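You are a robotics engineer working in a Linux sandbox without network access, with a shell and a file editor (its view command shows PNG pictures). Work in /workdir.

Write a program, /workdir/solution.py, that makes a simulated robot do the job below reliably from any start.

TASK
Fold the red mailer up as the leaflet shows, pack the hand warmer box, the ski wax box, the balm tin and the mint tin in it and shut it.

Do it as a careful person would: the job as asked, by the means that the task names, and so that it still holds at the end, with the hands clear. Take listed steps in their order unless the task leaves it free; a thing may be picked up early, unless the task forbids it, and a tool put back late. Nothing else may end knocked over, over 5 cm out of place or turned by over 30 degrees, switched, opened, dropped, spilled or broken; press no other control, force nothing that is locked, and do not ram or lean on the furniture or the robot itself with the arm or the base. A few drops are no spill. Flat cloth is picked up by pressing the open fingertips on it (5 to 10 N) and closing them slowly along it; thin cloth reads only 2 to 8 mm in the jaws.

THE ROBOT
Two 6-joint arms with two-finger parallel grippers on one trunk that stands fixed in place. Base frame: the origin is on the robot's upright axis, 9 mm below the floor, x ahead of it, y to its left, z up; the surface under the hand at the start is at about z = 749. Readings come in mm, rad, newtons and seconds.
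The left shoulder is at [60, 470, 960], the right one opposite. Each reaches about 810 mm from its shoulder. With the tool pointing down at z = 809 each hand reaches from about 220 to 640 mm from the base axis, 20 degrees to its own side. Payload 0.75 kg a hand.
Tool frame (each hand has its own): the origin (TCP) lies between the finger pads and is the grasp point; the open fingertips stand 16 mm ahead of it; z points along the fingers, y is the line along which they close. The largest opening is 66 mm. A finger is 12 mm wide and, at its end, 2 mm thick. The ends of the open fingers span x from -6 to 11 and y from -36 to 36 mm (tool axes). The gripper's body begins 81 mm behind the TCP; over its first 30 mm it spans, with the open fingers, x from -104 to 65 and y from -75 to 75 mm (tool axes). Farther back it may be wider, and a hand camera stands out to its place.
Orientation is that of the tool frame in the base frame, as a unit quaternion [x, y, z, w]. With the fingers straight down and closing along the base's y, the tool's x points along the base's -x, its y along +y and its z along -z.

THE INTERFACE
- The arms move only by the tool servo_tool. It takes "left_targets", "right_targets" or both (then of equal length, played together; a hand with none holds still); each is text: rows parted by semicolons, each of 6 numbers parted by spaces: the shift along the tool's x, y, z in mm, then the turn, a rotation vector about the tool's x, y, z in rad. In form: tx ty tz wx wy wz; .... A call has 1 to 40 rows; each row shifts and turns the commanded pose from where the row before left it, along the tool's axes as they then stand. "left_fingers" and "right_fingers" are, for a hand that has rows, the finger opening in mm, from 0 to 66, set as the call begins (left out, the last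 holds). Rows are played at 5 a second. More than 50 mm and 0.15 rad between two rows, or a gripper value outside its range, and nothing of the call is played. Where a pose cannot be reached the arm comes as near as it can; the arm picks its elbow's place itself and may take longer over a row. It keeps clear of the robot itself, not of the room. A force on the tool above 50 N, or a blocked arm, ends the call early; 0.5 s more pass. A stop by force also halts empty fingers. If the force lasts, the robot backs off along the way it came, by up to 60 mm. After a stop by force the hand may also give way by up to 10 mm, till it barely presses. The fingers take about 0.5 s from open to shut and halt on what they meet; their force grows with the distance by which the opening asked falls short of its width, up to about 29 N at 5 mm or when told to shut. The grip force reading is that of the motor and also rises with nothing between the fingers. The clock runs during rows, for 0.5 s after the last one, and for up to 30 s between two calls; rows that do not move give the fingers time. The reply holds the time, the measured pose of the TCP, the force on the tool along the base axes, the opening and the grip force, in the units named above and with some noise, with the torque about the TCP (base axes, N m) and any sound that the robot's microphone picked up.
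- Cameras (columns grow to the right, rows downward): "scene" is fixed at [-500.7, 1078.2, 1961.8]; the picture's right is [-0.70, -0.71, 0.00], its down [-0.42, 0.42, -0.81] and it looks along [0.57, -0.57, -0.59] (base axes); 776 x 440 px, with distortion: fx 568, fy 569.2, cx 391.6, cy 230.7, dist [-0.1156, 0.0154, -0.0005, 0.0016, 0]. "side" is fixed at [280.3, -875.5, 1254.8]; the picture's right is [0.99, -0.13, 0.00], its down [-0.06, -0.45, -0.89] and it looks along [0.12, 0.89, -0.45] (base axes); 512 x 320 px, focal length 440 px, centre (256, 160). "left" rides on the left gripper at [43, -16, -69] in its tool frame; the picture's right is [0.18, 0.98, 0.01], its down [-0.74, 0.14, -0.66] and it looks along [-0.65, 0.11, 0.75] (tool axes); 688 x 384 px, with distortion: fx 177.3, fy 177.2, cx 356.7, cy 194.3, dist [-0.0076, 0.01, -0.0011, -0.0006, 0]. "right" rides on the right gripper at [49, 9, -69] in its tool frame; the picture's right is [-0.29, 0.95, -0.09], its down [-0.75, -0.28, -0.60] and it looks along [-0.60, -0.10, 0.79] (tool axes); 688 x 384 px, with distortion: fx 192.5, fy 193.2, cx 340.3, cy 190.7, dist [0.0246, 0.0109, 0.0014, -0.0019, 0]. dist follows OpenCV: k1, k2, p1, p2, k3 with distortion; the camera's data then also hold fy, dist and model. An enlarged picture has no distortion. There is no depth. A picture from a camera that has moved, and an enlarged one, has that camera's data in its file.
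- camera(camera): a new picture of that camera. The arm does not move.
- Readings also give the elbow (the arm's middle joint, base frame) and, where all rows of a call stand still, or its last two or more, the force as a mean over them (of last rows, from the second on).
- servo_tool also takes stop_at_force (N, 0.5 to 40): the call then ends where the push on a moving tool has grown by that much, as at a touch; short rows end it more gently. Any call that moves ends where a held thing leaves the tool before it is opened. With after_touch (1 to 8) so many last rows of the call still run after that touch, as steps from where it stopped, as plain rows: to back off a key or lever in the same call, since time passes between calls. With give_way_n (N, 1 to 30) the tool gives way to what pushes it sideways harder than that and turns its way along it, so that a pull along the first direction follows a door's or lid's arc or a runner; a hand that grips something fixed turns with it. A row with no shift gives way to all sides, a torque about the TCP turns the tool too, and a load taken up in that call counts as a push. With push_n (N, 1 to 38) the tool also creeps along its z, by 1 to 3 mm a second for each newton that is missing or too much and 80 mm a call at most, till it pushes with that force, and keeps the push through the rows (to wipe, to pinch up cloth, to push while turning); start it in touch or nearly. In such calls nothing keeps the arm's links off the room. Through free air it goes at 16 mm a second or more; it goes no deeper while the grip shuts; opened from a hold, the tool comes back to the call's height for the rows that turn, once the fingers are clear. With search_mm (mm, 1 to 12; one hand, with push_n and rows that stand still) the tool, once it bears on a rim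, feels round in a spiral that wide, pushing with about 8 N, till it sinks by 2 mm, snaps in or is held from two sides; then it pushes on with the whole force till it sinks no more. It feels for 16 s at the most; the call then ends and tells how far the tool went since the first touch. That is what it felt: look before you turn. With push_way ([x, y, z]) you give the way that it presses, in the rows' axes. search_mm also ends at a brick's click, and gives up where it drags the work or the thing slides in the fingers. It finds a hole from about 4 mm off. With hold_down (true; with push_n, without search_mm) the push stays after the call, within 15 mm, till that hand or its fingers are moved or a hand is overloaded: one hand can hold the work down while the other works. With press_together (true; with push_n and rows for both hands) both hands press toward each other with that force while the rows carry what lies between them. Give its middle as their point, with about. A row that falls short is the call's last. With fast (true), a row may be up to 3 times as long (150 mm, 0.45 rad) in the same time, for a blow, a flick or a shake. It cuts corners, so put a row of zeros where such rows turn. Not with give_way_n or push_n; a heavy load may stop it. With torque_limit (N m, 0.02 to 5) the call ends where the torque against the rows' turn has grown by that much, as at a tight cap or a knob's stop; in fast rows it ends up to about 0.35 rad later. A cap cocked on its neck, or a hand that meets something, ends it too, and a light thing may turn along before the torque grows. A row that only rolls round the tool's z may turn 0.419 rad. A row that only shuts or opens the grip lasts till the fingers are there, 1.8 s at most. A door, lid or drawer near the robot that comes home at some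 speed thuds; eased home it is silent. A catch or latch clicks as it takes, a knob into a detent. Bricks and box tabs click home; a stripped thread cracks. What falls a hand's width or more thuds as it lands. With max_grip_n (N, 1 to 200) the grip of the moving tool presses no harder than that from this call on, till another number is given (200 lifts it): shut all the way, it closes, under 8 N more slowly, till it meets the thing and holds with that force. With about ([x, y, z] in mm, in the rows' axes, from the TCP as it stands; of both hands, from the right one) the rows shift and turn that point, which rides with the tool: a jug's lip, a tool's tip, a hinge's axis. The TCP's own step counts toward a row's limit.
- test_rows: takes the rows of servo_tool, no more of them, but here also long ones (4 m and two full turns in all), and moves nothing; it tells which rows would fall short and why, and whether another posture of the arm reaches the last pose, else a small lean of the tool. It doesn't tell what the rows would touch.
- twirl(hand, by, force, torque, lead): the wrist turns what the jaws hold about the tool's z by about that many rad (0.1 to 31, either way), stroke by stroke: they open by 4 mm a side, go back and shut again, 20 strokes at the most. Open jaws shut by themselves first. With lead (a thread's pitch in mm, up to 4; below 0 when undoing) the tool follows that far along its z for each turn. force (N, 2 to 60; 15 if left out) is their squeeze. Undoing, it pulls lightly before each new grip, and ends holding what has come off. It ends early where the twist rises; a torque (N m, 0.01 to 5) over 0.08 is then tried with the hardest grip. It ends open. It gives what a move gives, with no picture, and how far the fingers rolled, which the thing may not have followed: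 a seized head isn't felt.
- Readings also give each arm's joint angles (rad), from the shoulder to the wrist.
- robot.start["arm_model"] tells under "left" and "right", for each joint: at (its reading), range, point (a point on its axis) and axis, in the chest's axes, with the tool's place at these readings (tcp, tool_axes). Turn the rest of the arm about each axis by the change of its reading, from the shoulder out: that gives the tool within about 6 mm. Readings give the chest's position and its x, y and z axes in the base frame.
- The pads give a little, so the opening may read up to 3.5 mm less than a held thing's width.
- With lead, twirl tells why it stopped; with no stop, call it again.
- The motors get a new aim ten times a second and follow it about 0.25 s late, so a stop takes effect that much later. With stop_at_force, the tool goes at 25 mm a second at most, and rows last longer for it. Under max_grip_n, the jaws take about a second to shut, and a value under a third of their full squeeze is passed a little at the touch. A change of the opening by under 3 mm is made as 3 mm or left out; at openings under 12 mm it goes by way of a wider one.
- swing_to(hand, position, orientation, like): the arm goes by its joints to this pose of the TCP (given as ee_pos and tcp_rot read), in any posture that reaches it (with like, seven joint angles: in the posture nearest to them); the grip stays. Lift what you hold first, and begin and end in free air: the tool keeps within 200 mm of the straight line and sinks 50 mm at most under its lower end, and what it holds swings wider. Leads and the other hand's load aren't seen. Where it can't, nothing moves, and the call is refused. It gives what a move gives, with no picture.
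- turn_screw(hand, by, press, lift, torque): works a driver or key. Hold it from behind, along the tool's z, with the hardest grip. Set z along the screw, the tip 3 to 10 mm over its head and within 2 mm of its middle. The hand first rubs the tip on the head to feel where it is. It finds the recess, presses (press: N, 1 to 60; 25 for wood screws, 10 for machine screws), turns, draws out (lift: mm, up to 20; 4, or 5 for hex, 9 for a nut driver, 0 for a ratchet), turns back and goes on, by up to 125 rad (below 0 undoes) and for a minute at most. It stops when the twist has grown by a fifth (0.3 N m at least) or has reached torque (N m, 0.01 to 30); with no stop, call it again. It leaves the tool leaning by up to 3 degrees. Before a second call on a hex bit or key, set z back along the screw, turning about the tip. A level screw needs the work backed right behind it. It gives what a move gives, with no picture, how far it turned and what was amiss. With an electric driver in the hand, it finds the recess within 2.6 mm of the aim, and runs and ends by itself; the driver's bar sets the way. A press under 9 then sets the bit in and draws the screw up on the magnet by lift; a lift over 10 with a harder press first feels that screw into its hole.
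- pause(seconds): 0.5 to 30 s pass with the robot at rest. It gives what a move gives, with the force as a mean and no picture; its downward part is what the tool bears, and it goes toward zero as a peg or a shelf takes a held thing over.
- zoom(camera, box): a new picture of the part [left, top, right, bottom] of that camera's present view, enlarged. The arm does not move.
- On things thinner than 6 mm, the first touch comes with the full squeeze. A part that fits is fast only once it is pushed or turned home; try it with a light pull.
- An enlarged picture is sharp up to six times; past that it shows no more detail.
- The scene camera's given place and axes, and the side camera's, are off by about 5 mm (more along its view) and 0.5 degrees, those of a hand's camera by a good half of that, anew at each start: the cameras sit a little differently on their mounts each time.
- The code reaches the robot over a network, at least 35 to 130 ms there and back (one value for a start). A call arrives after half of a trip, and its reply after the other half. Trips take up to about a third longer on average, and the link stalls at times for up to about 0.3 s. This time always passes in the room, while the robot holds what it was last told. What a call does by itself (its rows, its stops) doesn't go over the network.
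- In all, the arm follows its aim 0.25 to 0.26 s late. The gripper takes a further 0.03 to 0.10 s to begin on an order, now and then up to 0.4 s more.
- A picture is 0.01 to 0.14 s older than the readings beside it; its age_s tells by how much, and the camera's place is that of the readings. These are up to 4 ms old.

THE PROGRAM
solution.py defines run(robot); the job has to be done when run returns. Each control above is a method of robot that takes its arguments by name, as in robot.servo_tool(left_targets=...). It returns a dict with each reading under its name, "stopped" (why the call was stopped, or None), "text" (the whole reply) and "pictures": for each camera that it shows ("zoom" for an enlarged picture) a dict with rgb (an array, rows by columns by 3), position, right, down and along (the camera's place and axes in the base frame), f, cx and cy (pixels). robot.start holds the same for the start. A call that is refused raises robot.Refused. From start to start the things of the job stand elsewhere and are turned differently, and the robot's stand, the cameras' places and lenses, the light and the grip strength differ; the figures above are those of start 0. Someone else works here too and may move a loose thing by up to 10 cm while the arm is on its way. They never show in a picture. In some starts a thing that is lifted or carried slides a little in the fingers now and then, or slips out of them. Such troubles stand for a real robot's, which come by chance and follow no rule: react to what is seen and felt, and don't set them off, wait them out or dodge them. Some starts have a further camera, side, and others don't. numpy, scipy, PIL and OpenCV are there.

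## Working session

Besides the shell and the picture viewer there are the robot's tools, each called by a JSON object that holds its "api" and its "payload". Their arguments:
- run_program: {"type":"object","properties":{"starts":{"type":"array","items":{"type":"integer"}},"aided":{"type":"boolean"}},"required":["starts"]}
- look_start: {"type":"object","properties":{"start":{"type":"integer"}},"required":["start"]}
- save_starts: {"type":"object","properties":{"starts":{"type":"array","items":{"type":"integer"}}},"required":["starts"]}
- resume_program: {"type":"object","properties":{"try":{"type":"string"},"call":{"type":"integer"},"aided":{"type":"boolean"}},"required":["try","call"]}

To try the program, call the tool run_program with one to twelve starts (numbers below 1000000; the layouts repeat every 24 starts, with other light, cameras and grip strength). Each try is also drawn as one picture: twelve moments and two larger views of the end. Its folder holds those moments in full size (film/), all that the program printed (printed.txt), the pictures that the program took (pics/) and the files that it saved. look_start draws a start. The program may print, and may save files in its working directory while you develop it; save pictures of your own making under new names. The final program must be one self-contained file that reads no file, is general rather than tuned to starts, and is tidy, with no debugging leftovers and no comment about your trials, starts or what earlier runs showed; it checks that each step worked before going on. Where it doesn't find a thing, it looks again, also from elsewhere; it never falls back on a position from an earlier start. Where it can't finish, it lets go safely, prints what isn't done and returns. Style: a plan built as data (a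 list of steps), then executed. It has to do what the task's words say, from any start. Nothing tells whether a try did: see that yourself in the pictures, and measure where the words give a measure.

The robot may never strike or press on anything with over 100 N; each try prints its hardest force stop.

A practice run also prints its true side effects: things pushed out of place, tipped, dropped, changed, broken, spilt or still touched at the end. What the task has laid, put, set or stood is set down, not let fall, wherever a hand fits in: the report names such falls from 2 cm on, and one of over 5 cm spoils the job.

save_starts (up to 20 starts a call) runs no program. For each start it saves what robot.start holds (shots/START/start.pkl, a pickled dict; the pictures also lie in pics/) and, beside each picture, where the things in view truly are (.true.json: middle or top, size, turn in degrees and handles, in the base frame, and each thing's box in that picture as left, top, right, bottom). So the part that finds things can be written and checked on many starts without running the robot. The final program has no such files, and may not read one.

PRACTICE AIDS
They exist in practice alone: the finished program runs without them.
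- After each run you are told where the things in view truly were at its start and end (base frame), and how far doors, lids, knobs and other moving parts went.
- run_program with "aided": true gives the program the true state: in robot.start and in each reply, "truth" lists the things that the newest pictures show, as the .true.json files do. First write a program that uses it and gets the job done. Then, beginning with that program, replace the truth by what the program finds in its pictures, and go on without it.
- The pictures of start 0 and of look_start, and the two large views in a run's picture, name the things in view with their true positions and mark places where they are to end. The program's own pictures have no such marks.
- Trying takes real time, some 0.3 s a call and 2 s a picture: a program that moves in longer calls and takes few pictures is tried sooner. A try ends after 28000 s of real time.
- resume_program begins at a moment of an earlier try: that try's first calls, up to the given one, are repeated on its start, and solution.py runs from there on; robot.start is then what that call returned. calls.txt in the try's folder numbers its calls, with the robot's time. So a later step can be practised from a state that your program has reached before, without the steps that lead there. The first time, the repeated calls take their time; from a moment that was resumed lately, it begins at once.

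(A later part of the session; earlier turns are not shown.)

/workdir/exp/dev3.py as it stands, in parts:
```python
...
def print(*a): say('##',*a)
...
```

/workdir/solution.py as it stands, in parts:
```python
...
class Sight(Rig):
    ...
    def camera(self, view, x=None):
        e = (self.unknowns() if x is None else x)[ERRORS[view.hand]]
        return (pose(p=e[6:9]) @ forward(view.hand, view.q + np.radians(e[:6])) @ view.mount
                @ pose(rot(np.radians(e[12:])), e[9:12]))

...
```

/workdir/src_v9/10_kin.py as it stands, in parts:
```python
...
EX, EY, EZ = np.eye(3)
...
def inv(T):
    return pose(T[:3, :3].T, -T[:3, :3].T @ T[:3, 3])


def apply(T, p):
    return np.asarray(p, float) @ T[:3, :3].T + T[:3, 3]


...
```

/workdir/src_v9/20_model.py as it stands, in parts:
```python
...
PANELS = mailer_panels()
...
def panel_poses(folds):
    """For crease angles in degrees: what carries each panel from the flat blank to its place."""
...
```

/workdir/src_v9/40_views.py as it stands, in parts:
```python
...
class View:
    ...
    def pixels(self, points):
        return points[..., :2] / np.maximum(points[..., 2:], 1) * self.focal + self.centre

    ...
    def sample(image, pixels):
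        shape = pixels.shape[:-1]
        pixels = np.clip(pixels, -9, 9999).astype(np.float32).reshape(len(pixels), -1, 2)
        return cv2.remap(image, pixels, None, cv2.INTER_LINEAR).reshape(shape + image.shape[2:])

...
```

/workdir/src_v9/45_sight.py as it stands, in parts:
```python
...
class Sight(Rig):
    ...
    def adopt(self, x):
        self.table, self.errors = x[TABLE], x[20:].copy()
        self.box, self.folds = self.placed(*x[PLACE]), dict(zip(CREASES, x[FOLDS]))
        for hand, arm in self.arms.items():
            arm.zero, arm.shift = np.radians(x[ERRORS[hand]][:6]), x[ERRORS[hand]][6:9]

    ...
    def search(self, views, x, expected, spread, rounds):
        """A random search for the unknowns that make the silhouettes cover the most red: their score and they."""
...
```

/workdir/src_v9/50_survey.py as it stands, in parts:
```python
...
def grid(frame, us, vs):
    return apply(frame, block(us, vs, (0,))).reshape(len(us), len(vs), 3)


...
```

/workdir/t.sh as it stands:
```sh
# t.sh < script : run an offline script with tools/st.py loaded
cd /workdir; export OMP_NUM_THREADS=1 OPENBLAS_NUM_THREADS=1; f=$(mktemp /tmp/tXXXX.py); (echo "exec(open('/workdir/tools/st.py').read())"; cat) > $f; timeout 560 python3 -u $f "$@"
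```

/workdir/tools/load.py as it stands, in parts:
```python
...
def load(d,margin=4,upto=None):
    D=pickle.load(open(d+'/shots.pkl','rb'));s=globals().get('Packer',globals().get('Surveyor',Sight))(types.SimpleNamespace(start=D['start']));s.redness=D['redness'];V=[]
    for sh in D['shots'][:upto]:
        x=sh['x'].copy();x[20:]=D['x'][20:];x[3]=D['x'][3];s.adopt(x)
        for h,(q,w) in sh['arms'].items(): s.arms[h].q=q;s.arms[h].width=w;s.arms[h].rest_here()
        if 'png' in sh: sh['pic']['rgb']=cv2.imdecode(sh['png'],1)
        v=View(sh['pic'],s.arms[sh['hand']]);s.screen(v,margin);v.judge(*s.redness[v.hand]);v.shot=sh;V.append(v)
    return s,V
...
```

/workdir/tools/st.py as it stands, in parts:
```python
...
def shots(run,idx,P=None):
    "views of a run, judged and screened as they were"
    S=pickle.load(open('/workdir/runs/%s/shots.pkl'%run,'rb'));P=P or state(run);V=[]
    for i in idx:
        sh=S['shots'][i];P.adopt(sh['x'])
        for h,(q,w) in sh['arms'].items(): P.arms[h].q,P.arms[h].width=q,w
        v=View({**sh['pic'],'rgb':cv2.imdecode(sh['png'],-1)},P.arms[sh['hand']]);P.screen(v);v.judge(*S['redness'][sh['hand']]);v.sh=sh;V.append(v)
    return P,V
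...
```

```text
truly, at the start (base frame, mm): red mailer middle [318.0, 216.0, 739.0], turned -120.0 degrees; hand warmer box middle [423.0, -240.0, 747.0], turned 43.0 degrees; red mailer inside top [321.0, 214.0, 741.0], turned -120.0 degrees; ski wax box middle [313.0, 456.0, 747.0], turned 82.0 degrees; balm tin middle [416.0, 460.0, 747.0], turned 127.0 degrees; mint tin middle [303.0, -190.0, 746.0], turned 62.0 degrees; red mailer right lid wing middle [406.0, 47.0, 739.0], turned to 0.0 degrees (shut 90.0, open 0.0); red mailer right back ear middle [331.0, 79.0, 739.0], turned to 0.0 degrees (shut 90.0, open 0.0); red mailer left inner wall middle [409.0, 378.0, 739.0], turned to -0.0 degrees (shut 90.0, open 0.0); red mailer right inner wall middle [226.0, 54.0, 739.0], turned to -0.0 degrees (shut 90.0, open 0.0); red mailer right wall top middle [241.0, 81.0, 739.0], turned to -0.0 degrees (shut 90.0, open 0.0); red mailer left wall top middle [394.0, 351.0, 739.0], turned to -0.0 degrees (shut 90.0, open 0.0); red mailer right outer wall middle [257.0, 109.0, 739.0], turned to -0.0 degrees (shut 90.0, open 0.0); red mailer left front ear middle [304.0, 353.0, 739.0], turned to -0.0 degrees (shut 90.0, open 0.0); red mailer left outer wall middle [378.0, 323.0, 739.0], turned to -0.0 degrees (shut 90.0, open 0.0); red mailer lid middle [456.0, 137.0, 739.0], turned to -0.0 degrees (shut 90.0, open 0.0)
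truly, at the end (base frame, mm): red mailer middle [449.0, -61.0, 739.0], turned -110.0 degrees; hand warmer box middle [465.0, -37.0, 750.0], turned 158.0 degrees; red mailer inside top [452.0, -62.0, 741.0], turned -110.0 degrees; ski wax box middle [443.0, -95.0, 750.0], turned -20.0 degrees; balm tin middle [465.0, -34.0, 768.0], turned -38.0 degrees; mint tin middle [442.0, -92.0, 766.0], turned 161.0 degrees; red mailer right wall top middle [418.0, -146.0, 797.0], turned to 92.3 degrees (shut 90.0, open 0.0); red mailer right outer wall middle [417.0, -149.0, 769.0], turned to 89.5 degrees (shut 90.0, open 0.0); red mailer right back ear middle [444.0, -155.0, 766.0], turned to 89.5 degrees (shut 90.0, open 0.0); red mailer right front ear middle [390.0, -135.0, 767.0], turned to 89.4 degrees (shut 90.0, open 0.0); red mailer right inner wall middle [419.0, -142.0, 769.0], turned to 87.0 degrees (shut 90.0, open 0.0); red mailer right lid wing middle [421.0, -139.0, 774.0], turned to 88.9 degrees (shut 90.0, open 0.0); leaflet middle [679.0, 373.0, 871.0], turned -68.0 degrees; red mailer lid middle [449.0, -61.0, 795.0], turned to 91.4 degrees (shut 90.0, open 0.0); red mailer back wall middle [496.0, -78.0, 769.0], turned to 91.3 degrees (shut 90.0, open 0.0); red mailer front wall middle [400.0, -43.0, 768.0], turned to 89.1 degrees (shut 90.0, open 0.0)
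truly, parts that move: red mailer right lid wing turns from 90 (shut) to 0 (open) degrees: 0 at the start, 0 to 110.6 on the way, 88.9 at the end; red mailer right back ear turns from 90 (shut) to 0 (open) degrees: 0 at the start, -0.6 to 132 on the way, 89.5 at the end; red mailer left inner wall turns from 90 (shut) to 0 (open) degrees: -0 at the start, -0 to 105.3 on the way, 84.5 at the end; red mailer right inner wall turns from 90 (shut) to 0 (open) degrees: -0 at the start, -1.7 to 109.9 on the way, 87 at the end; red mailer right wall top turns from 90 (shut) to 0 (open) degrees: -0 at the start, -0 to 107.8 on the way, 92.3 at the end; red mailer left wall top turns from 90 (shut) to 0 (open) degrees: -0 at the start, -0.1 to 99.6 on the way, 94.8 at the end; red mailer right outer wall turns from 90 (shut) to 0 (open) degrees: -0 at the start, -0 to 90.4 on the way, 89.5 at the end; red mailer left front ear turns from 90 (shut) to 0 (open) degrees: -0 at the start, -24.5 to 145.9 on the way, 89.4 at the end
While trying to pack the hand warmer box: the hand warmer box has been moved.
The mailer is folded, packed and shut.

start 141: the program ran to its end; ended at 1674 s after 928 calls; force stops 0; side effects: none; picture: runs/098_start141/film.png
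truly, at the start (base frame, mm): red mailer middle [491.0, -148.0, 738.0], turned 90.0 degrees; hand warmer box middle [374.0, -428.0, 746.0], turned 107.0 degrees; red mailer inside top [487.0, -148.0, 740.0], turned 90.0 degrees; ski wax box middle [422.0, 155.0, 746.0], turned 58.0 degrees; balm tin middle [612.0, 227.0, 746.0], turned -142.0 degrees; mint tin middle [511.0, -485.0, 745.0], turned -179.0 degrees; red mailer right lid wing middle [331.0, -45.0, 738.0], turned to 0.0 degrees (shut 90.0, open 0.0); red mailer right back ear middle [411.0, -36.0, 738.0], turned to 0.0 degrees (shut 90.0, open 0.0); red mailer left back ear middle [413.0, -260.0, 738.0], turned to 0.0 degrees (shut 90.0, open 0.0); red mailer left lid wing middle [332.0, -252.0, 738.0], turned to 0.0 degrees (shut 90.0, open 0.0); red mailer left inner wall middle [492.0, -334.0, 738.0], turned to -0.0 degrees (shut 90.0, open 0.0); red mailer left wall top middle [492.0, -302.0, 738.0], turned to -0.0 degrees (shut 90.0, open 0.0); red mailer left outer wall middle [492.0, -270.0, 738.0], turned to -0.0 degrees (shut 90.0, open 0.0); red mailer right inner wall middle [490.0, 39.0, 738.0], turned to -0.0 degrees (shut 90.0, open 0.0); red mailer right wall top middle [490.0, 7.0, 738.0], turned to -0.0 degrees (shut 90.0, open 0.0); red mailer right outer wall middle [490.0, -25.0, 738.0], turned to -0.0 degrees (shut 90.0, open 0.0)
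truly, at the end (base frame, mm): red mailer middle [446.0, -64.0, 738.0], turned -111.0 degrees; hand warmer box middle [460.0, -39.0, 749.0], turned 159.0 degrees; red mailer inside top [450.0, -65.0, 740.0], turned -111.0 degrees; ski wax box middle [443.0, -98.0, 749.0], turned 160.0 degrees; balm tin middle [459.0, -39.0, 766.0], turned 43.0 degrees; mint tin middle [438.0, -98.0, 767.0], turned -20.0 degrees; red mailer right wall top middle [415.0, -148.0, 796.0], turned to 89.8 degrees (shut 90.0, open 0.0); red mailer right outer wall middle [413.0, -151.0, 768.0], turned to 89.5 degrees (shut 90.0, open 0.0); red mailer right back ear middle [441.0, -158.0, 765.0], turned to 89.4 degrees (shut 90.0, open 0.0); red mailer right inner wall middle [416.0, -145.0, 768.0], turned to 89.5 degrees (shut 90.0, open 0.0); red mailer right front ear middle [387.0, -138.0, 766.0], turned to 89.4 degrees (shut 90.0, open 0.0); red mailer right lid wing middle [418.0, -141.0, 773.0], turned to 88.9 degrees (shut 90.0, open 0.0); red mailer lid middle [446.0, -64.0, 794.0], turned to 91.4 degrees (shut 90.0, open 0.0); red mailer back wall middle [494.0, -82.0, 768.0], turned to 91.3 degrees (shut 90.0, open 0.0); red mailer front wall middle [398.0, -46.0, 767.0], turned to 89.1 degrees (shut 90.0, open 0.0); red mailer tuck flap middle [400.0, -47.0, 766.0], turned to 88.2 degrees (shut 90.0, open 0.0)
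truly, parts that move: red mailer right lid wing turns from 90 (shut) to 0 (open) degrees: 0 at the start, 0 to 110 on the way, 88.9 at the end; red mailer right back ear turns from 90 (shut) to 0 (open) degrees: 0 at the start, -7.9 to 132.9 on the way, 89.4 at the end; red mailer left back ear turns from 90 (shut) to 0 (open) degrees: 0 at the start, -1.1 to 130.8 on the way, 89.5 at the end; red mailer left lid wing turns from 90 (shut) to 0 (open) degrees: 0 at the start, 0 to 111.4 on the way, 88.8 at the end; red mailer left inner wall turns from 90 (shut) to 0 (open) degrees: -0 at the start, -0 to 110.5 on the way, 84.6 at the end; red mailer left wall top turns from 90 (shut) to 0 (open) degrees: -0 at the start, -0 to 101.5 on the way, 94.8 at the end; red mailer left outer wall turns from 90 (shut) to 0 (open) degrees: -0 at the start, -0 to 90.4 on the way, 89.5 at the end; red mailer right inner wall turns from 90 (shut) to 0 (open) degrees: -0 at the start, -0 to 108.9 on the way, 89.5 at the end
While trying to clear the middle of the table: a move was cut short: stopped in row 10 (left hand): the held thing left the tool.
The mailer is folded, packed and shut.

start 142: the program ran to its end; ended at 1718 s after 959 calls; force stops 0; side effects: none; picture: runs/098_start142/film.png
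truly, at the start (base frame, mm): red mailer middle [445.0, -32.0, 749.0], turned 108.0 degrees; hand warmer box middle [353.0, 248.0, 756.0], turned -103.0 degrees; red mailer inside top [441.0, -34.0, 751.0], turned 108.0 degrees; ski wax box middle [617.0, -139.0, 757.0], turned 48.0 degrees; balm tin middle [431.0, 345.0, 757.0], turned 101.0 degrees; mint tin middle [356.0, -359.0, 756.0], turned -155.0 degrees; red mailer right inner wall middle [387.0, 145.0, 749.0], turned to -0.0 degrees (shut 90.0, open 0.0); red mailer right wall top middle [397.0, 115.0, 749.0], turned to -0.0 degrees (shut 90.0, open 0.0); red mailer right back ear middle [335.0, 50.0, 749.0], turned to 0.0 degrees (shut 90.0, open 0.0); red mailer right outer wall middle [407.0, 84.0, 749.0], turned to -0.0 degrees (shut 90.0, open 0.0); red mailer right lid wing middle [261.0, 16.0, 749.0], turned to 0.0 degrees (shut 90.0, open 0.0); red mailer right front ear middle [485.0, 99.0, 749.0], turned to -0.0 degrees (shut 90.0, open 0.0); red mailer lid middle [293.0, -82.0, 749.0], turned to -0.0 degrees (shut 90.0, open 0.0); red mailer tuck flap middle [222.0, -105.0, 749.0], turned to -0.0 degrees (shut 90.0, open 0.0); red mailer left lid wing middle [325.0, -180.0, 749.0], turned to 0.0 degrees (shut 90.0, open 0.0); red mailer back wall middle [368.0, -57.0, 749.0], turned to -0.0 degrees (shut 90.0, open 0.0)
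truly, at the end (base frame, mm): red mailer middle [445.0, -57.0, 749.0], turned -108.0 degrees; hand warmer box middle [457.0, -32.0, 759.0], turned 163.0 degrees; red mailer inside top [449.0, -58.0, 751.0], turned -108.0 degrees; ski wax box middle [441.0, -93.0, 760.0], turned 162.0 degrees; balm tin middle [460.0, -34.0, 777.0], turned -173.0 degrees; mint tin middle [440.0, -89.0, 777.0], turned -18.0 degrees; red mailer right wall top middle [417.0, -143.0, 807.0], turned to 92.5 degrees (shut 90.0, open 0.0); red mailer right outer wall middle [416.0, -146.0, 779.0], turned to 89.5 degrees (shut 90.0, open 0.0); red mailer right front ear middle [389.0, -134.0, 777.0], turned to 89.4 degrees (shut 90.0, open 0.0); red mailer right back ear middle [444.0, -151.0, 776.0], turned to 89.4 degrees (shut 90.0, open 0.0); red mailer right inner wall middle [418.0, -139.0, 779.0], turned to 86.8 degrees (shut 90.0, open 0.0); red mailer right lid wing middle [421.0, -136.0, 784.0], turned to 88.9 degrees (shut 90.0, open 0.0); red mailer lid middle [445.0, -57.0, 805.0], turned to 91.4 degrees (shut 90.0, open 0.0); red mailer front wall middle [395.0, -41.0, 778.0], turned to 89.2 degrees (shut 90.0, open 0.0); red mailer tuck flap middle [398.0, -42.0, 777.0], turned to 88.1 degrees (shut 90.0, open 0.0); red mailer back wall middle [493.0, -73.0, 778.0], turned to 91.2 degrees (shut 90.0, open 0.0)
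truly, parts that move: red mailer right inner wall turns from 90 (shut) to 0 (open) degrees: -0 at the start, -0 to 103.1 on the way, 86.8 at the end; red mailer right wall top turns from 90 (shut) to 0 (open) degrees: -0 at the start, -0 to 98.1 on the way, 92.5 at the end; red mailer right back ear turns from 90 (shut) to 0 (open) degrees: 0 at the start, -0.8 to 128 on the way, 89.4 at the end; red mailer right outer wall turns from 90 (shut) to 0 (open) degrees: -0 at the start, -0 to 90.4 on the way, 89.5 at the end; red mailer right lid wing turns from 90 (shut) to 0 (open) degrees: 0 at the start, 0 to 111.3 on the way, 88.9 at the end; red mailer right front ear turns from 90 (shut) to 0 (open) degrees: -0 at the start, -18.6 to 146.6 on the way, 89.4 at the end; red mailer lid turns from 90 (shut) to 0 (open) degrees: -0 at the start, -1.8 to 91.4 on the way, 91.4 at the end; red mailer tuck flap turns from 90 (shut) to 0 (open) degrees: -0 at the start, -0 to 124.4 on the way, 88.1 at the end
The mailer is folded, packed and shut.

start 143: the program ran to its end; ended at 1592 s after 889 calls; force stops 0; side effects: none; picture: runs/098_start143/film.png
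truly, at the start (base frame, mm): red mailer middle [331.0, 185.0, 749.0], turned -80.0 degrees; hand warmer box middle [361.0, -159.0, 756.0], turned -84.0 degrees; red mailer inside top [335.0, 186.0, 750.0], turned -80.0 degrees; ski wax box middle [545.0, -193.0, 756.0], turned 70.0 degrees; balm tin middle [317.0, 547.0, 756.0], turned 28.0 degrees; mint tin middle [484.0, 408.0, 756.0], turned 55.0 degrees; red mailer right inner wall middle [364.0, 2.0, 749.0], turned to -0.0 degrees (shut 90.0, open 0.0); red mailer right wall top middle [358.0, 33.0, 749.0], turned to -0.0 degrees (shut 90.0, open 0.0); red mailer right outer wall middle [353.0, 65.0, 749.0], turned to -0.0 degrees (shut 90.0, open 0.0); red mailer right front ear middle [273.0, 61.0, 749.0], turned to -0.0 degrees (shut 90.0, open 0.0); red mailer right back ear middle [429.0, 89.0, 749.0], turned to 0.0 degrees (shut 90.0, open 0.0); red mailer right lid wing middle [507.0, 112.0, 749.0], turned to 0.0 degrees (shut 90.0, open 0.0); red mailer front wall middle [252.0, 171.0, 749.0], turned to 0.0 degrees (shut 90.0, open 0.0); red mailer back wall middle [411.0, 199.0, 749.0], turned to -0.0 degrees (shut 90.0, open 0.0); red mailer left inner wall middle [298.0, 369.0, 749.0], turned to -0.0 degrees (shut 90.0, open 0.0); red mailer left wall top middle [304.0, 338.0, 749.0], turned to -0.0 degrees (shut 90.0, open 0.0)
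truly, at the end (base frame, mm): red mailer middle [445.0, -51.0, 749.0], turned -111.0 degrees; hand warmer box middle [461.0, -25.0, 759.0], turned 159.0 degrees; red mailer inside top [448.0, -52.0, 750.0], turned -111.0 degrees; ski wax box middle [442.0, -83.0, 759.0], turned 158.0 degrees; balm tin middle [462.0, -29.0, 777.0], turned -139.0 degrees; mint tin middle [438.0, -83.0, 776.0], turned -21.0 degrees; red mailer right wall top middle [412.0, -135.0, 807.0], turned to 80.5 degrees (shut 90.0, open 0.0); red mailer right outer wall middle [411.0, -138.0, 778.0], turned to 89.6 degrees (shut 90.0, open 0.0); red mailer right back ear middle [439.0, -145.0, 776.0], turned to 89.5 degrees (shut 90.0, open 0.0); red mailer right inner wall middle [413.0, -131.0, 780.0], turned to 98.7 degrees (shut 90.0, open 0.0); red mailer right lid wing middle [416.0, -128.0, 783.0], turned to 88.9 degrees (shut 90.0, open 0.0); red mailer right front ear middle [385.0, -124.0, 777.0], turned to 89.4 degrees (shut 90.0, open 0.0); red mailer lid middle [445.0, -51.0, 804.0], turned to 91.4 degrees (shut 90.0, open 0.0); red mailer back wall middle [492.0, -69.0, 778.0], turned to 91.3 degrees (shut 90.0, open 0.0)
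truly, parts that move: red mailer right inner wall turns from 90 (shut) to 0 (open) degrees: -0 at the start, -0 to 109.2 on the way, 98.7 at the end; red mailer right wall top turns from 90 (shut) to 0 (open) degrees: -0 at the start, -0 to 98.2 on the way, 80.5 at the end; red mailer right outer wall turns from 90 (shut) to 0 (open) degrees: -0 at the start, -0 to 90.4 on the way, 89.6 at the end; red mailer right front ear turns from 90 (shut) to 0 (open) degrees: -0 at the start, -22.9 to 146.2 on the way, 89.4 at the end; red mailer right back ear turns from 90 (shut) to 0 (open) degrees: 0 at the start, -3.4 to 133.2 on the way, 89.5 at the end; red mailer right lid wing turns from 90 (shut) to 0 (open) degrees: 0 at the start, 0 to 111 on the way, 88.9 at the end; red mailer front wall turns from 90 (shut) to 0 (open) degrees: 0 at the start, 0 to 146.3 on the way, 89.1 at the end; red mailer back wall turns from 90 (shut) to 0 (open) degrees: -0 at the start, -0 to 136.2 on the way, 91.3 at the end
The mailer is folded, packed and shut.
```

View /workdir/runs/098_start138/film.png

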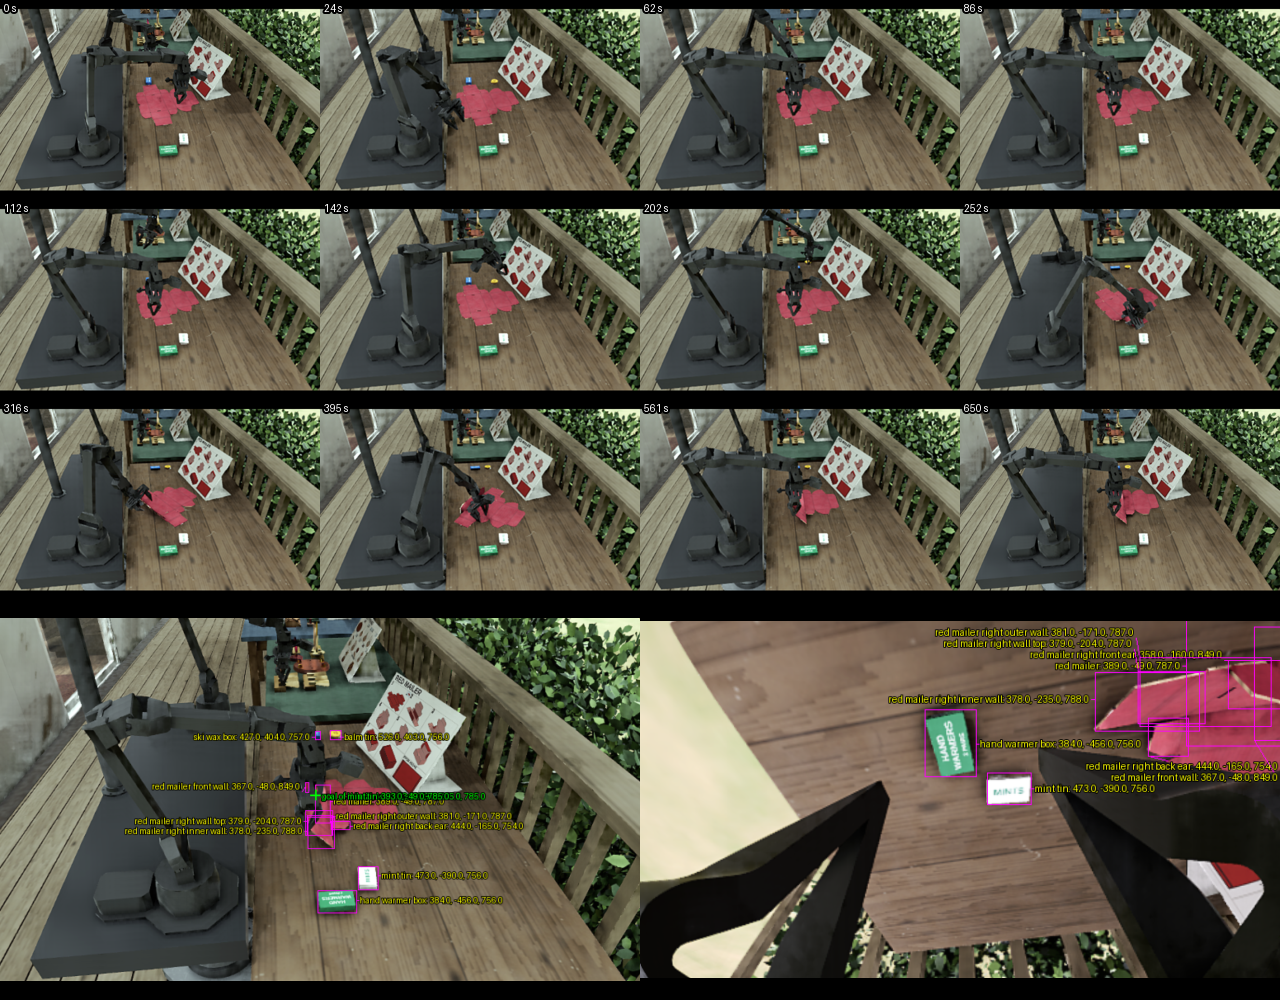

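```bash
cd /workdir && cp solution.py final_v2.py; for r in runs/092_* runs/095_* runs/09[01]_*; do [ -f $r/log.txt ] && { echo -n "${r#runs/}: "; grep -o '^ *[a-z_]* c[0-9]*\|t+=[0-9]*\(/[0-9]*\)\?' $r/log.txt | awk '/t\+=/{printf "%s:%s ", n, substr($1,4); next}{n=substr($1,1,4)}' | rev | cut -c1-90 | rev; echo; }; done; grep -h "^# lead_by_ear" runs/09[0-5]*/log.txt | grep "B=" | grep -o "B=[0-9/]*" | tr '\n' ' '
```

```text
092_start42: 
092_start43: 
092_start44: 
092_start47: 
092_start48: 
092_start50: 
092_start51: 
092_start53: 
092_start55: 
092_start57: 
092_start65: 
092_start80: 
095_start106: 
095_start109: 
090_start39: 
091_start39: 
B=48 B=77 B=49 B=76 B=49 B=77 B=49 B=78 B=49 B=78 B=49 B=75 B=48 B=75 B=49 B=77 B=48 B=77 B=49 B=76 B=49 B=77 B=48 B=77 B=48 B=77 B=48 B=77 bash: rev: command not found
bash: rev: command not found
bash: rev: command not found
bash: rev: command not found
bash: rev: command not found
bash: rev: command not found
bash: rev: command not found
bash: rev: command not found
bash: rev: command not found
bash: rev: command not found
bash: rev: command not found
bash: rev: command not found
bash: rev: command not found
bash: rev: command not found
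bash: rev: command not found
bash: rev: command not found
bash: rev: command not found
bash: rev: command not found
bash: rev: command not found
bash: rev: command not found
bash: rev: command not found
bash: rev: command not found
bash: rev: command not found
bash: rev: command not found
bash: rev: command not found
bash: rev: command not found
bash: rev: command not found
bash: rev: command not found
bash: rev: command not found
bash: rev: command not found
bash: rev: command not found
bash: rev: command not found
```

```bash
cd /workdir && ./t.sh <<'E'
def com(f):
    ps=panel_poses(f);m=0;c=0
    for n,(_,_,_,o) in PANELS.items():
        M=cv2.moments(o.astype(np.float32));m+=M['m00'];c=c+M['m00']*apply(ps[n],(M['m10']/M['m00'],M['m01']/M['m00'],1.4))
    return c/m
for F in (72,87):
    print(F,[(b,round(51.5-com({'front':F,'back':b})[1],1)) for b in (40,43,46,49,52,55,58,62)],com({'front':F,'back':49}))
import re
for r in sorted(glob.glob('runs/09[0-5]*/log.txt')):
    out=[]
    for l in open(r):
        m=re.search(r' t\+=([0-9/]+)',l)
        if m: out.append(l.replace('#','').split()[0][:4]+':'+m.group(1))
    print(r[5:-8],' '.join(out[-6:]))
E
grep -n "B=4[89]" -B14 runs/095_start106/log.txt | head -40 | cut -c1-150; awk '$1>300 {printf "%s:%s:%s ", $1, $2, substr($4,1,3)} END{print ""}' runs/098_start138/calls.txt | cut -c1-10;  awk '$2>330 && $2<480 {printf "%s:%s:%s ", $1, $2, substr($4,1,3)} END{print ""}' runs/098_start138/calls.txt
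```

```text
72 [(40, np.float64(5.8)), (43, np.float64(7.2)), (46, np.float64(8.7)), (49, np.float64(10.3)), (52, np.float64(12.0)), (55, np.float64(13.7)), (58, np.float64(15.5)), (62, np.float64(18.0))] [ 0.  41.2 36.4]
87 [(40, np.float64(4.7)), (43, np.float64(6.2)), (46, np.float64(7.7)), (49, np.float64(9.3)), (52, np.float64(10.9)), (55, np.float64(12.7)), (58, np.float64(14.5)), (62, np.float64(17.0))] [ 0.  42.2 36.6]
090_start39 
091_start39 pinc:89
092_start42 seat:82 seat:94 roll:90/95 shif:90/95 crea:90/95 let_:92
092_start43 pack:90/83 pack:90/83 shif:90/83 fold:90/83 shif:90/83 shut:90/83
092_start44 seat:89 seat:95 roll:90/95 shif:90/95 crea:90/95 fold:93
092_start47 seat:80 seat:93 seat:95 roll:90/95 shif:90/95 crea:90/95
092_start48 seat:76 seat:71 seat:80 seat:82 seat:86 seat:91
092_start50 roll:93 roll:98 seat:87 seat:70 seat:87 seat:88
092_start51 seat:86 seat:70 seat:87 seat:90 seat:94 fold:92
092_start53 seat:69 seat:74 seat:80 seat:95 seat:92 fold:90
092_start55 seat:82 seat:95 roll:90/95 shif:90/95 crea:90/95 let_:93
092_start57 seat:94 seat:87 seat:90 seat:88 seat:90 fold:89
092_start65 seat:70 seat:76 seat:74 seat:80 seat:92 fold:90
092_start80 roll:99 seat:73 seat:76 seat:82 seat:94 fold:92
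095_start106 seat:90 seat:95 roll:90/95 shif:90/95 crea:90/95 let_:93
095_start109 seat:80 seat:83 seat:95 roll:90/95 shif:90/95 roll:90/95
141-# crank c387 t605 v73:2 cpu1 (379 -73 -90) d1,0,0 be+=24
142-   glance v75
143-   pinch c392 r 0,0,0 w25.9  
144-   pinch c393 r 0,2,0 w2.0  
145-   lead_ c394 r 2,-1,0 w2.0 d4,1,17 
146-   fold c395 r 3,0,-3 w25.9 d4,1,17 
147-   fold c396 r 1,0,-2 w25.9 d4,1,17 
148-# shift c405 t631 v76:2 cpu1 (379 -70 -107) d1,0,0 F=87
149-   glance v78
150-   pinch c411 r 1,-1,-1 w25.9  
151-   pinch c412 r -2,0,5 w2.0  be+=58
152-   lead_ c413 r -1,1,3 w2.2  tilt3 B=33 be+=29
153-   lead_ c414 r -1,1,3 w2.2  tilt2 B=91 be+=-1
154-   lead_ c416 r 0,0,0 w2.0  B=59 be+=9
155:   fold c417 r 1,0,0 w25.9  B=48
156-   fold c418 r 0,-1,-2 w25.9  
157:# lead_by_ear c428 t675 v79:2 cpu1 (380 -70 -108) d1,0,-1 B=48 be+=9
301:480.7:
215:331.3:swi 216:332.5:ser 217:333.5:pau 218:333.5:cam 219:336.3:swi 220:337.3:pau 221:337.4:cam 222:340.3:swi 223:341.8:swi 224:342.9:ser 225:344.0:pau 226:344.0:cam 227:345.8:ser 228:347.4:ser 229:352.1:ser 230:353.1:ser 231:361.6:pau 232:364.8:ser 233:366.0:ser 234:367.7:ser 235:370.0:swi 236:372.1:swi 237:373.3:ser 238:374.3:pau 239:374.4:cam 240:377.2:swi 241:379.3:swi 242:380.3:pau 243:380.4:cam 244:382.4:swi 245:384.5:swi 246:385.5:pau 247:385.6:cam 248:386.5:ser 249:387.9:ser 250:388.8:ser 251:395.4:ser 252:397.7:ser 253:399.3:ser 254:400.1:swi 255:400.9:swi 256:401.8:ser 257:403.2:ser 258:404.7:ser 259:406.7:swi 260:409.9:swi 261:411.0:pau 262:411.0:cam 263:415.2:swi 264:418.7:swi 265:419.7:pau 266:419.8:cam 267:423.4:swi 268:425.1:swi 269:426.4:swi 270:427.5:ser 271:428.6:pau 272:428.6:cam 273:430.4:ser 274:431.9:ser 275:433.7:ser 276:434.8:ser 277:436.6:ser 278:438.6:swi 279:440.4:swi 280:441.6:ser 281:442.6:pau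 282:442.7:cam 283:444.4:swi 284:445.5:pau 285:445.5:cam 286:448.6:swi 287:449.8:ser 288:450.8:pau 289:450.8:cam 290:452.6:ser 291:454.0:ser 292:456.7:ser 293:460.3:ser 294:468.8:pau 295:471.2:ser 296:472.4:ser 297:474.1:ser 298:475.9:swi 299:478.5:swi 300:479.6:ser 
```

```bash
cd /workdir && cat > /tmp/probe.py <<'E'
def run(robot):
    s=robot.start
    for h in ('left','right'):
        print(h,*[s.get(h+k) for k in ('_ee_pos','_gripper_width','_force')])
    for t in robot.camera(camera='scene')['truth']:
        if t['name']=='red mailer': print(t['centre'],t['yaw'],t['tilt'])
        elif t['name'][11:] in ('front wall','back wall'): print(t['name'],t['now'])
E
cp /tmp/probe.py solution.py; ls runs/098_start138/pics | grep png | tail -24 | tr '\n' ' '; awk '$1>300 && $1<330 {printf "%s:%s:%s ", $1, $2, substr($4,1,3)} END{print ""}' runs/098_start138/calls.txt; python3 - <<'E'
import glob,cv2,numpy as np
F=sorted(glob.glob('/workdir/runs/098_start138/pics/*.png'))[-23:-11]
I=[cv2.putText(cv2.resize(cv2.imread(f),(430,240)),f.split('/')[-1],(5,20),0,.6,(0,255,255),2) for f in F]
cv2.imwrite('/tmp/m.png',np.vstack([np.hstack(I[i:i+3]) for i in range(0,12,3)]))
E
```

```text
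286_right.png 302_right.png 307_right.png 313_right.png 324_right.png 327_right.png 331_right.png 345_right.png 348_right.png 353_right.png 362_right.png 365_right.png 370_left.png 375_left.png 380_right.png 384_right.png 390_left.png 396_right.png 402_right.png 407_left.png 412_left.png 417_right.png 423_right.png 429_left.png 301:480.7:pau 302:480.7:cam 303:485.0:swi 304:486.0:pau 305:486.1:cam 306:502.1:swi 307:503.2:ser 308:504.3:pau 309:504.3:cam 310:506.1:ser 311:507.7:ser 312:509.0:ser 313:510.2:ser 314:511.9:ser 315:513.7:swi 316:514.8:ser 317:515.9:pau 318:515.9:cam 319:518.2:swi 320:519.2:pau 321:519.3:cam 322:521.9:swi 323:524.6:swi 324:525.7:ser 325:526.8:pau 326:526.8:cam 327:531.8:swi 328:534.1:swi 329:535.1:pau 
```

View /tmp/m.png

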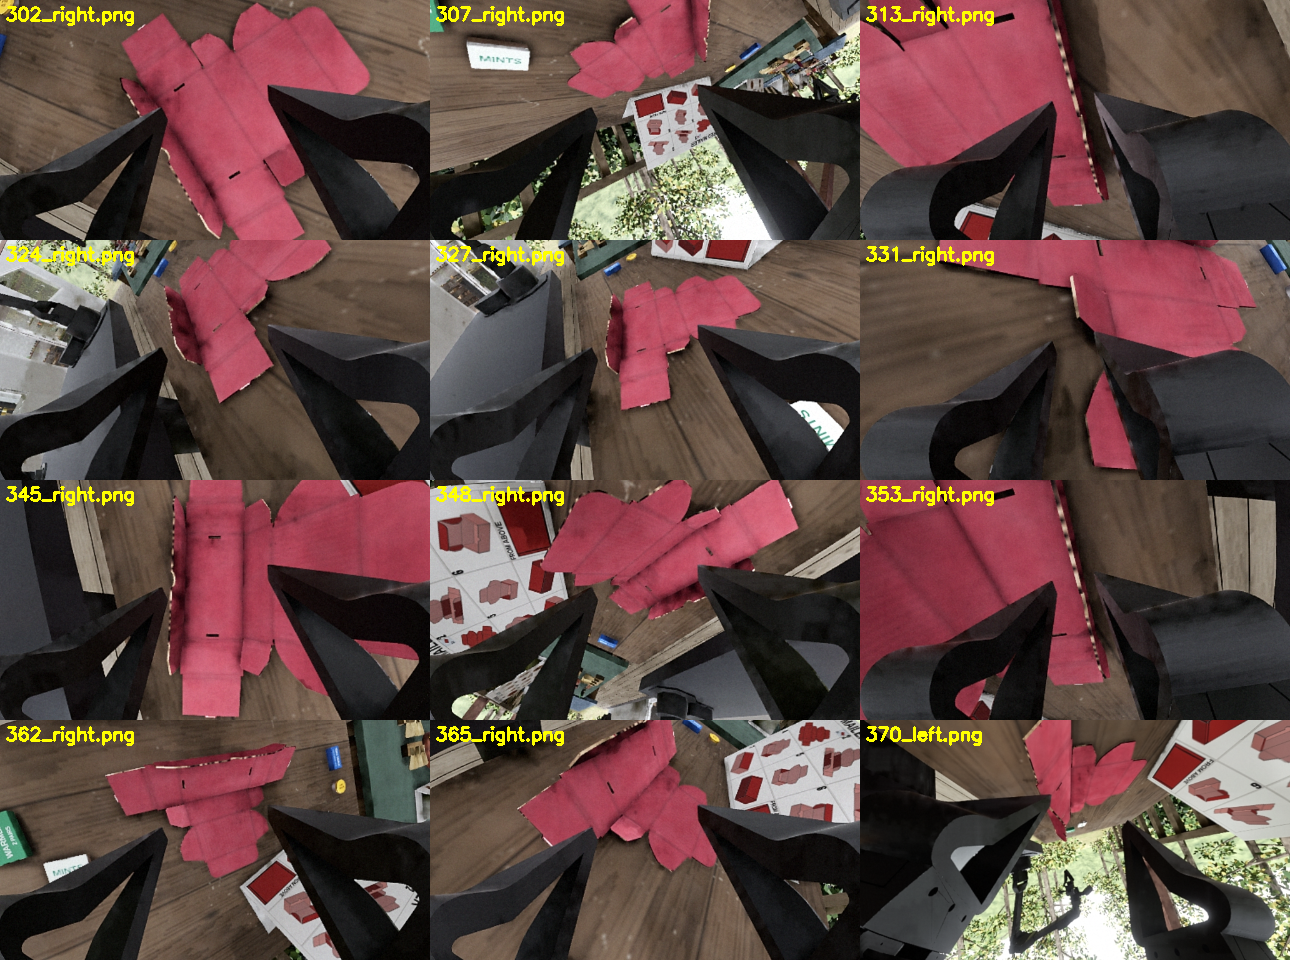

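{"api": "resume_program", "payload": {"try": "098_start138", "call": 313, "aided": true}}

```text
start 138: the program ran to its end; ended at 510 s after 1 calls; force stops 0; side effects: post box front is still touched; picture: runs/099_start138/film.png
truly, at the start (base frame, mm): red mailer middle [375.0, -51.0, 749.0], turned -85.0 degrees; hand warmer box middle [384.0, -456.0, 756.0], turned 178.0 degrees; red mailer inside top [379.0, -50.0, 750.0], turned -85.0 degrees; ski wax box middle [356.0, 210.0, 757.0], turned -94.0 degrees; balm tin middle [536.0, 172.0, 756.0], turned -67.0 degrees; mint tin middle [473.0, -390.0, 756.0], turned 81.0 degrees; red mailer left outer wall middle [363.0, 71.0, 749.0], turned to -0.0 degrees (shut 90.0, open 0.0); red mailer left wall top middle [360.0, 103.0, 749.0], turned to -0.0 degrees (shut 90.0, open 0.0); red mailer left inner wall middle [357.0, 135.0, 749.0], turned to -0.0 degrees (shut 90.0, open 0.0); red mailer left front ear middle [286.0, 54.0, 749.0], turned to -0.0 degrees (shut 90.0, open 0.0); red mailer left back ear middle [443.0, 69.0, 749.0], turned to 0.0 degrees (shut 90.0, open 0.0); red mailer right inner wall middle [393.0, -236.0, 749.0], turned to -0.0 degrees (shut 90.0, open 0.0); red mailer front wall middle [295.0, -58.0, 749.0], turned to 0.0 degrees (shut 90.0, open 0.0); red mailer back wall middle [455.0, -43.0, 749.0], turned to -0.0 degrees (shut 90.0, open 0.0); red mailer right wall top middle [390.0, -205.0, 749.0], turned to -0.0 degrees (shut 90.0, open 0.0); red mailer left lid wing middle [524.0, 67.0, 749.0], turned to 0.0 degrees (shut 90.0, open 0.0)
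truly, at the end (base frame, mm): red mailer middle [404.0, -37.0, 749.0], turned -96.0 degrees; hand warmer box middle [384.0, -456.0, 756.0], turned 178.0 degrees; red mailer inside top [408.0, -38.0, 750.0], turned -96.0 degrees; ski wax box middle [427.0, 404.0, 757.0], turned 0.0 degrees; balm tin middle [526.0, 403.0, 756.0], turned 96.0 degrees; mint tin middle [473.0, -390.0, 756.0], turned 81.0 degrees; red mailer front wall middle [353.0, -32.0, 778.0], turned to 90.1 degrees (shut 90.0, open 0.0); red mailer right front ear middle [340.0, -144.0, 777.0], turned to -3.4 degrees (shut 90.0, open 0.0); red mailer right outer wall middle [391.0, -159.0, 749.0], turned to 0.8 degrees (shut 90.0, open 0.0); red mailer left front ear middle [360.0, 80.0, 777.0], turned to -9.1 degrees (shut 90.0, open 0.0); red mailer back wall middle [475.0, -44.0, 770.0], turned to 46.8 degrees (shut 90.0, open 0.0); red mailer right wall top middle [388.0, -191.0, 750.0], turned to 0.9 degrees (shut 90.0, open 0.0); red mailer right back ear middle [459.0, -155.0, 772.0], turned to 10.8 degrees (shut 90.0, open 0.0); red mailer left outer wall middle [416.0, 85.0, 749.0], turned to 0.5 degrees (shut 90.0, open 0.0); red mailer right inner wall middle [385.0, -223.0, 751.0], turned to 0.3 degrees (shut 90.0, open 0.0); red mailer lid middle [529.0, -50.0, 828.0], turned to 0.0 degrees (shut 90.0, open 0.0)
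truly, parts that move: red mailer left outer wall turns from 90 (shut) to 0 (open) degrees: -0 at the start, -0 to 0.9 on the way, 0.5 at the end; red mailer left wall top turns from 90 (shut) to 0 (open) degrees: -0 at the start, -0 to 0.1 on the way, 0 at the end; red mailer left inner wall turns from 90 (shut) to 0 (open) degrees: -0 at the start, -0 to -0 on the way, -0 at the end; red mailer left front ear turns from 90 (shut) to 0 (open) degrees: -0 at the start, -21.9 to 0.2 on the way, -9.1 at the end; red mailer left back ear turns from 90 (shut) to 0 (open) degrees: 0 at the start, 0 to 0.9 on the way, 0.9 at the end; red mailer right inner wall turns from 90 (shut) to 0 (open) degrees: -0 at the start, -0 to 0.4 on the way, 0.3 at the end; red mailer front wall turns from 90 (shut) to 0 (open) degrees: 0 at the start, 0 to 146 on the way, 90.1 at the end; red mailer back wall turns from 90 (shut) to 0 (open) degrees: -0 at the start, -0 to 91.8 on the way, 46.8 at the end
left [330.0, 411.8, 993.5] 52.2 [-5.0, 0.7, -3.3]
right [341.1, -57.2, 800.5] 25.9 [-4.3, -5.5, 2.5]
[404.0, -37.0, 749.0] -96.0 0
red mailer front wall 90.1
red mailer back wall 46.8
```

```bash
cd /workdir && sed -i "s/('_ee_pos','_gripper_width','_force')/('_ee_pos','_gripper_width','_force','_joint angles')/" /tmp/probe.py; cp /tmp/probe.py solution.py
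```

```text
(no output)
```

{"api": "resume_program", "payload": {"try": "098_start138", "call": 314, "aided": true}}

```text
start 138: the program ran to its end; ended at 512 s after 1 calls; force stops 0; side effects: post box front is still touched; picture: runs/100_start138/film.png
truly, at the start (base frame, mm): red mailer middle [375.0, -51.0, 749.0], turned -85.0 degrees; hand warmer box middle [384.0, -456.0, 756.0], turned 178.0 degrees; red mailer inside top [379.0, -50.0, 750.0], turned -85.0 degrees; ski wax box middle [356.0, 210.0, 757.0], turned -94.0 degrees; balm tin middle [536.0, 172.0, 756.0], turned -67.0 degrees; mint tin middle [473.0, -390.0, 756.0], turned 81.0 degrees; red mailer left outer wall middle [363.0, 71.0, 749.0], turned to -0.0 degrees (shut 90.0, open 0.0); red mailer left wall top middle [360.0, 103.0, 749.0], turned to -0.0 degrees (shut 90.0, open 0.0); red mailer left inner wall middle [357.0, 135.0, 749.0], turned to -0.0 degrees (shut 90.0, open 0.0); red mailer left front ear middle [286.0, 54.0, 749.0], turned to -0.0 degrees (shut 90.0, open 0.0); red mailer left back ear middle [443.0, 69.0, 749.0], turned to 0.0 degrees (shut 90.0, open 0.0); red mailer right inner wall middle [393.0, -236.0, 749.0], turned to -0.0 degrees (shut 90.0, open 0.0); red mailer front wall middle [295.0, -58.0, 749.0], turned to 0.0 degrees (shut 90.0, open 0.0); red mailer back wall middle [455.0, -43.0, 749.0], turned to -0.0 degrees (shut 90.0, open 0.0); red mailer right wall top middle [390.0, -205.0, 749.0], turned to -0.0 degrees (shut 90.0, open 0.0); red mailer left lid wing middle [524.0, 67.0, 749.0], turned to 0.0 degrees (shut 90.0, open 0.0)
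truly, at the end (base frame, mm): red mailer middle [396.0, -35.0, 767.0], turned -95.0 degrees; hand warmer box middle [384.0, -456.0, 756.0], turned 178.0 degrees; red mailer inside top [401.0, -35.0, 767.0], turned -95.0 degrees; ski wax box middle [427.0, 404.0, 757.0], turned 0.0 degrees; balm tin middle [526.0, 403.0, 756.0], turned 96.0 degrees; mint tin middle [473.0, -390.0, 756.0], turned 81.0 degrees; red mailer front wall middle [350.0, -31.0, 814.0], turned to 73.2 degrees (shut 90.0, open 0.0); red mailer right front ear middle [340.0, -143.0, 813.0], turned to -3.4 degrees (shut 90.0, open 0.0); red mailer right outer wall middle [387.0, -157.0, 768.0], turned to 0.8 degrees (shut 90.0, open 0.0); red mailer left front ear middle [355.0, 81.0, 813.0], turned to -9.1 degrees (shut 90.0, open 0.0); red mailer back wall middle [471.0, -40.0, 762.0], turned to 46.4 degrees (shut 90.0, open 0.0); red mailer right wall top middle [384.0, -189.0, 768.0], turned to 0.9 degrees (shut 90.0, open 0.0); red mailer right back ear middle [458.0, -152.0, 765.0], turned to 10.8 degrees (shut 90.0, open 0.0); red mailer left outer wall middle [406.0, 88.0, 767.0], turned to 0.5 degrees (shut 90.0, open 0.0); red mailer right inner wall middle [382.0, -220.0, 769.0], turned to 0.3 degrees (shut 90.0, open 0.0); red mailer left wall top middle [409.0, 120.0, 768.0], turned to 0.1 degrees (shut 90.0, open 0.0)
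truly, parts that move: red mailer left outer wall turns from 90 (shut) to 0 (open) degrees: -0 at the start, -0 to 0.5 on the way, 0.5 at the end; red mailer left wall top turns from 90 (shut) to 0 (open) degrees: -0 at the start, -0 to 0.1 on the way, 0.1 at the end; red mailer left inner wall turns from 90 (shut) to 0 (open) degrees: -0 at the start, -0 to -0 on the way, -0 at the end; red mailer left front ear turns from 90 (shut) to 0 (open) degrees: -0 at the start, -9.1 to -0 on the way, -9.1 at the end; red mailer left back ear turns from 90 (shut) to 0 (open) degrees: 0 at the start, 0 to 0 on the way, 0 at the end; red mailer right inner wall turns from 90 (shut) to 0 (open) degrees: -0 at the start, -0 to 0.3 on the way, 0.3 at the end; red mailer front wall turns from 90 (shut) to 0 (open) degrees: 0 at the start, 0 to 90.1 on the way, 73.2 at the end; red mailer back wall turns from 90 (shut) to 0 (open) degrees: -0 at the start, -0 to 46.8 on the way, 46.4 at the end
left [330.0, 411.8, 993.5] 52.2 [-5.0, 0.7, -3.3] [0.197, -0.269, 0.0, 2.082, 0.021, 1.293, 0.206]
right [340.5, -56.3, 836.3] 25.9 [-0.5, -0.9, -3.9] [1.023, 0.641, 0.0, 1.381, -0.134, 1.114, -0.501]
[396.0, -35.0, 767.0] -95.0 20
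red mailer front wall 73.2
red mailer back wall 46.4
```

```bash
cd /workdir && ./t.sh <<'E'
P,V=shots('095_start106',range(0,22));S=pickle.load(open('runs/095_start106/shots.pkl','rb'));P.adopt(S['shots'][23]['x'])
g=grid(P.box,np.arange(-140,140,.25),np.arange(-120,-40,.25))+EZ*2.8;L=[]
for v in V:
    px=v.pixels(apply(inv(P.camera(v)),g));ok=v.sample(v.clear,px)>0
    L.append(np.where(ok[...,None],v.sample(v.rgb,px),np.nan))
im=np.nan_to_num(np.nanmean(L,0)).transpose(1,0,2).astype(np.uint8).copy()
for x in range(-90,91,10): cv2.putText(im,str(x),((x+140)*4-10,22),0,.4,(255,255,0));im[26:36,(x+140)*4]=255
cv2.imwrite('/tmp/m.png',im[...,::-1])
E
```

```text
(no output)
```

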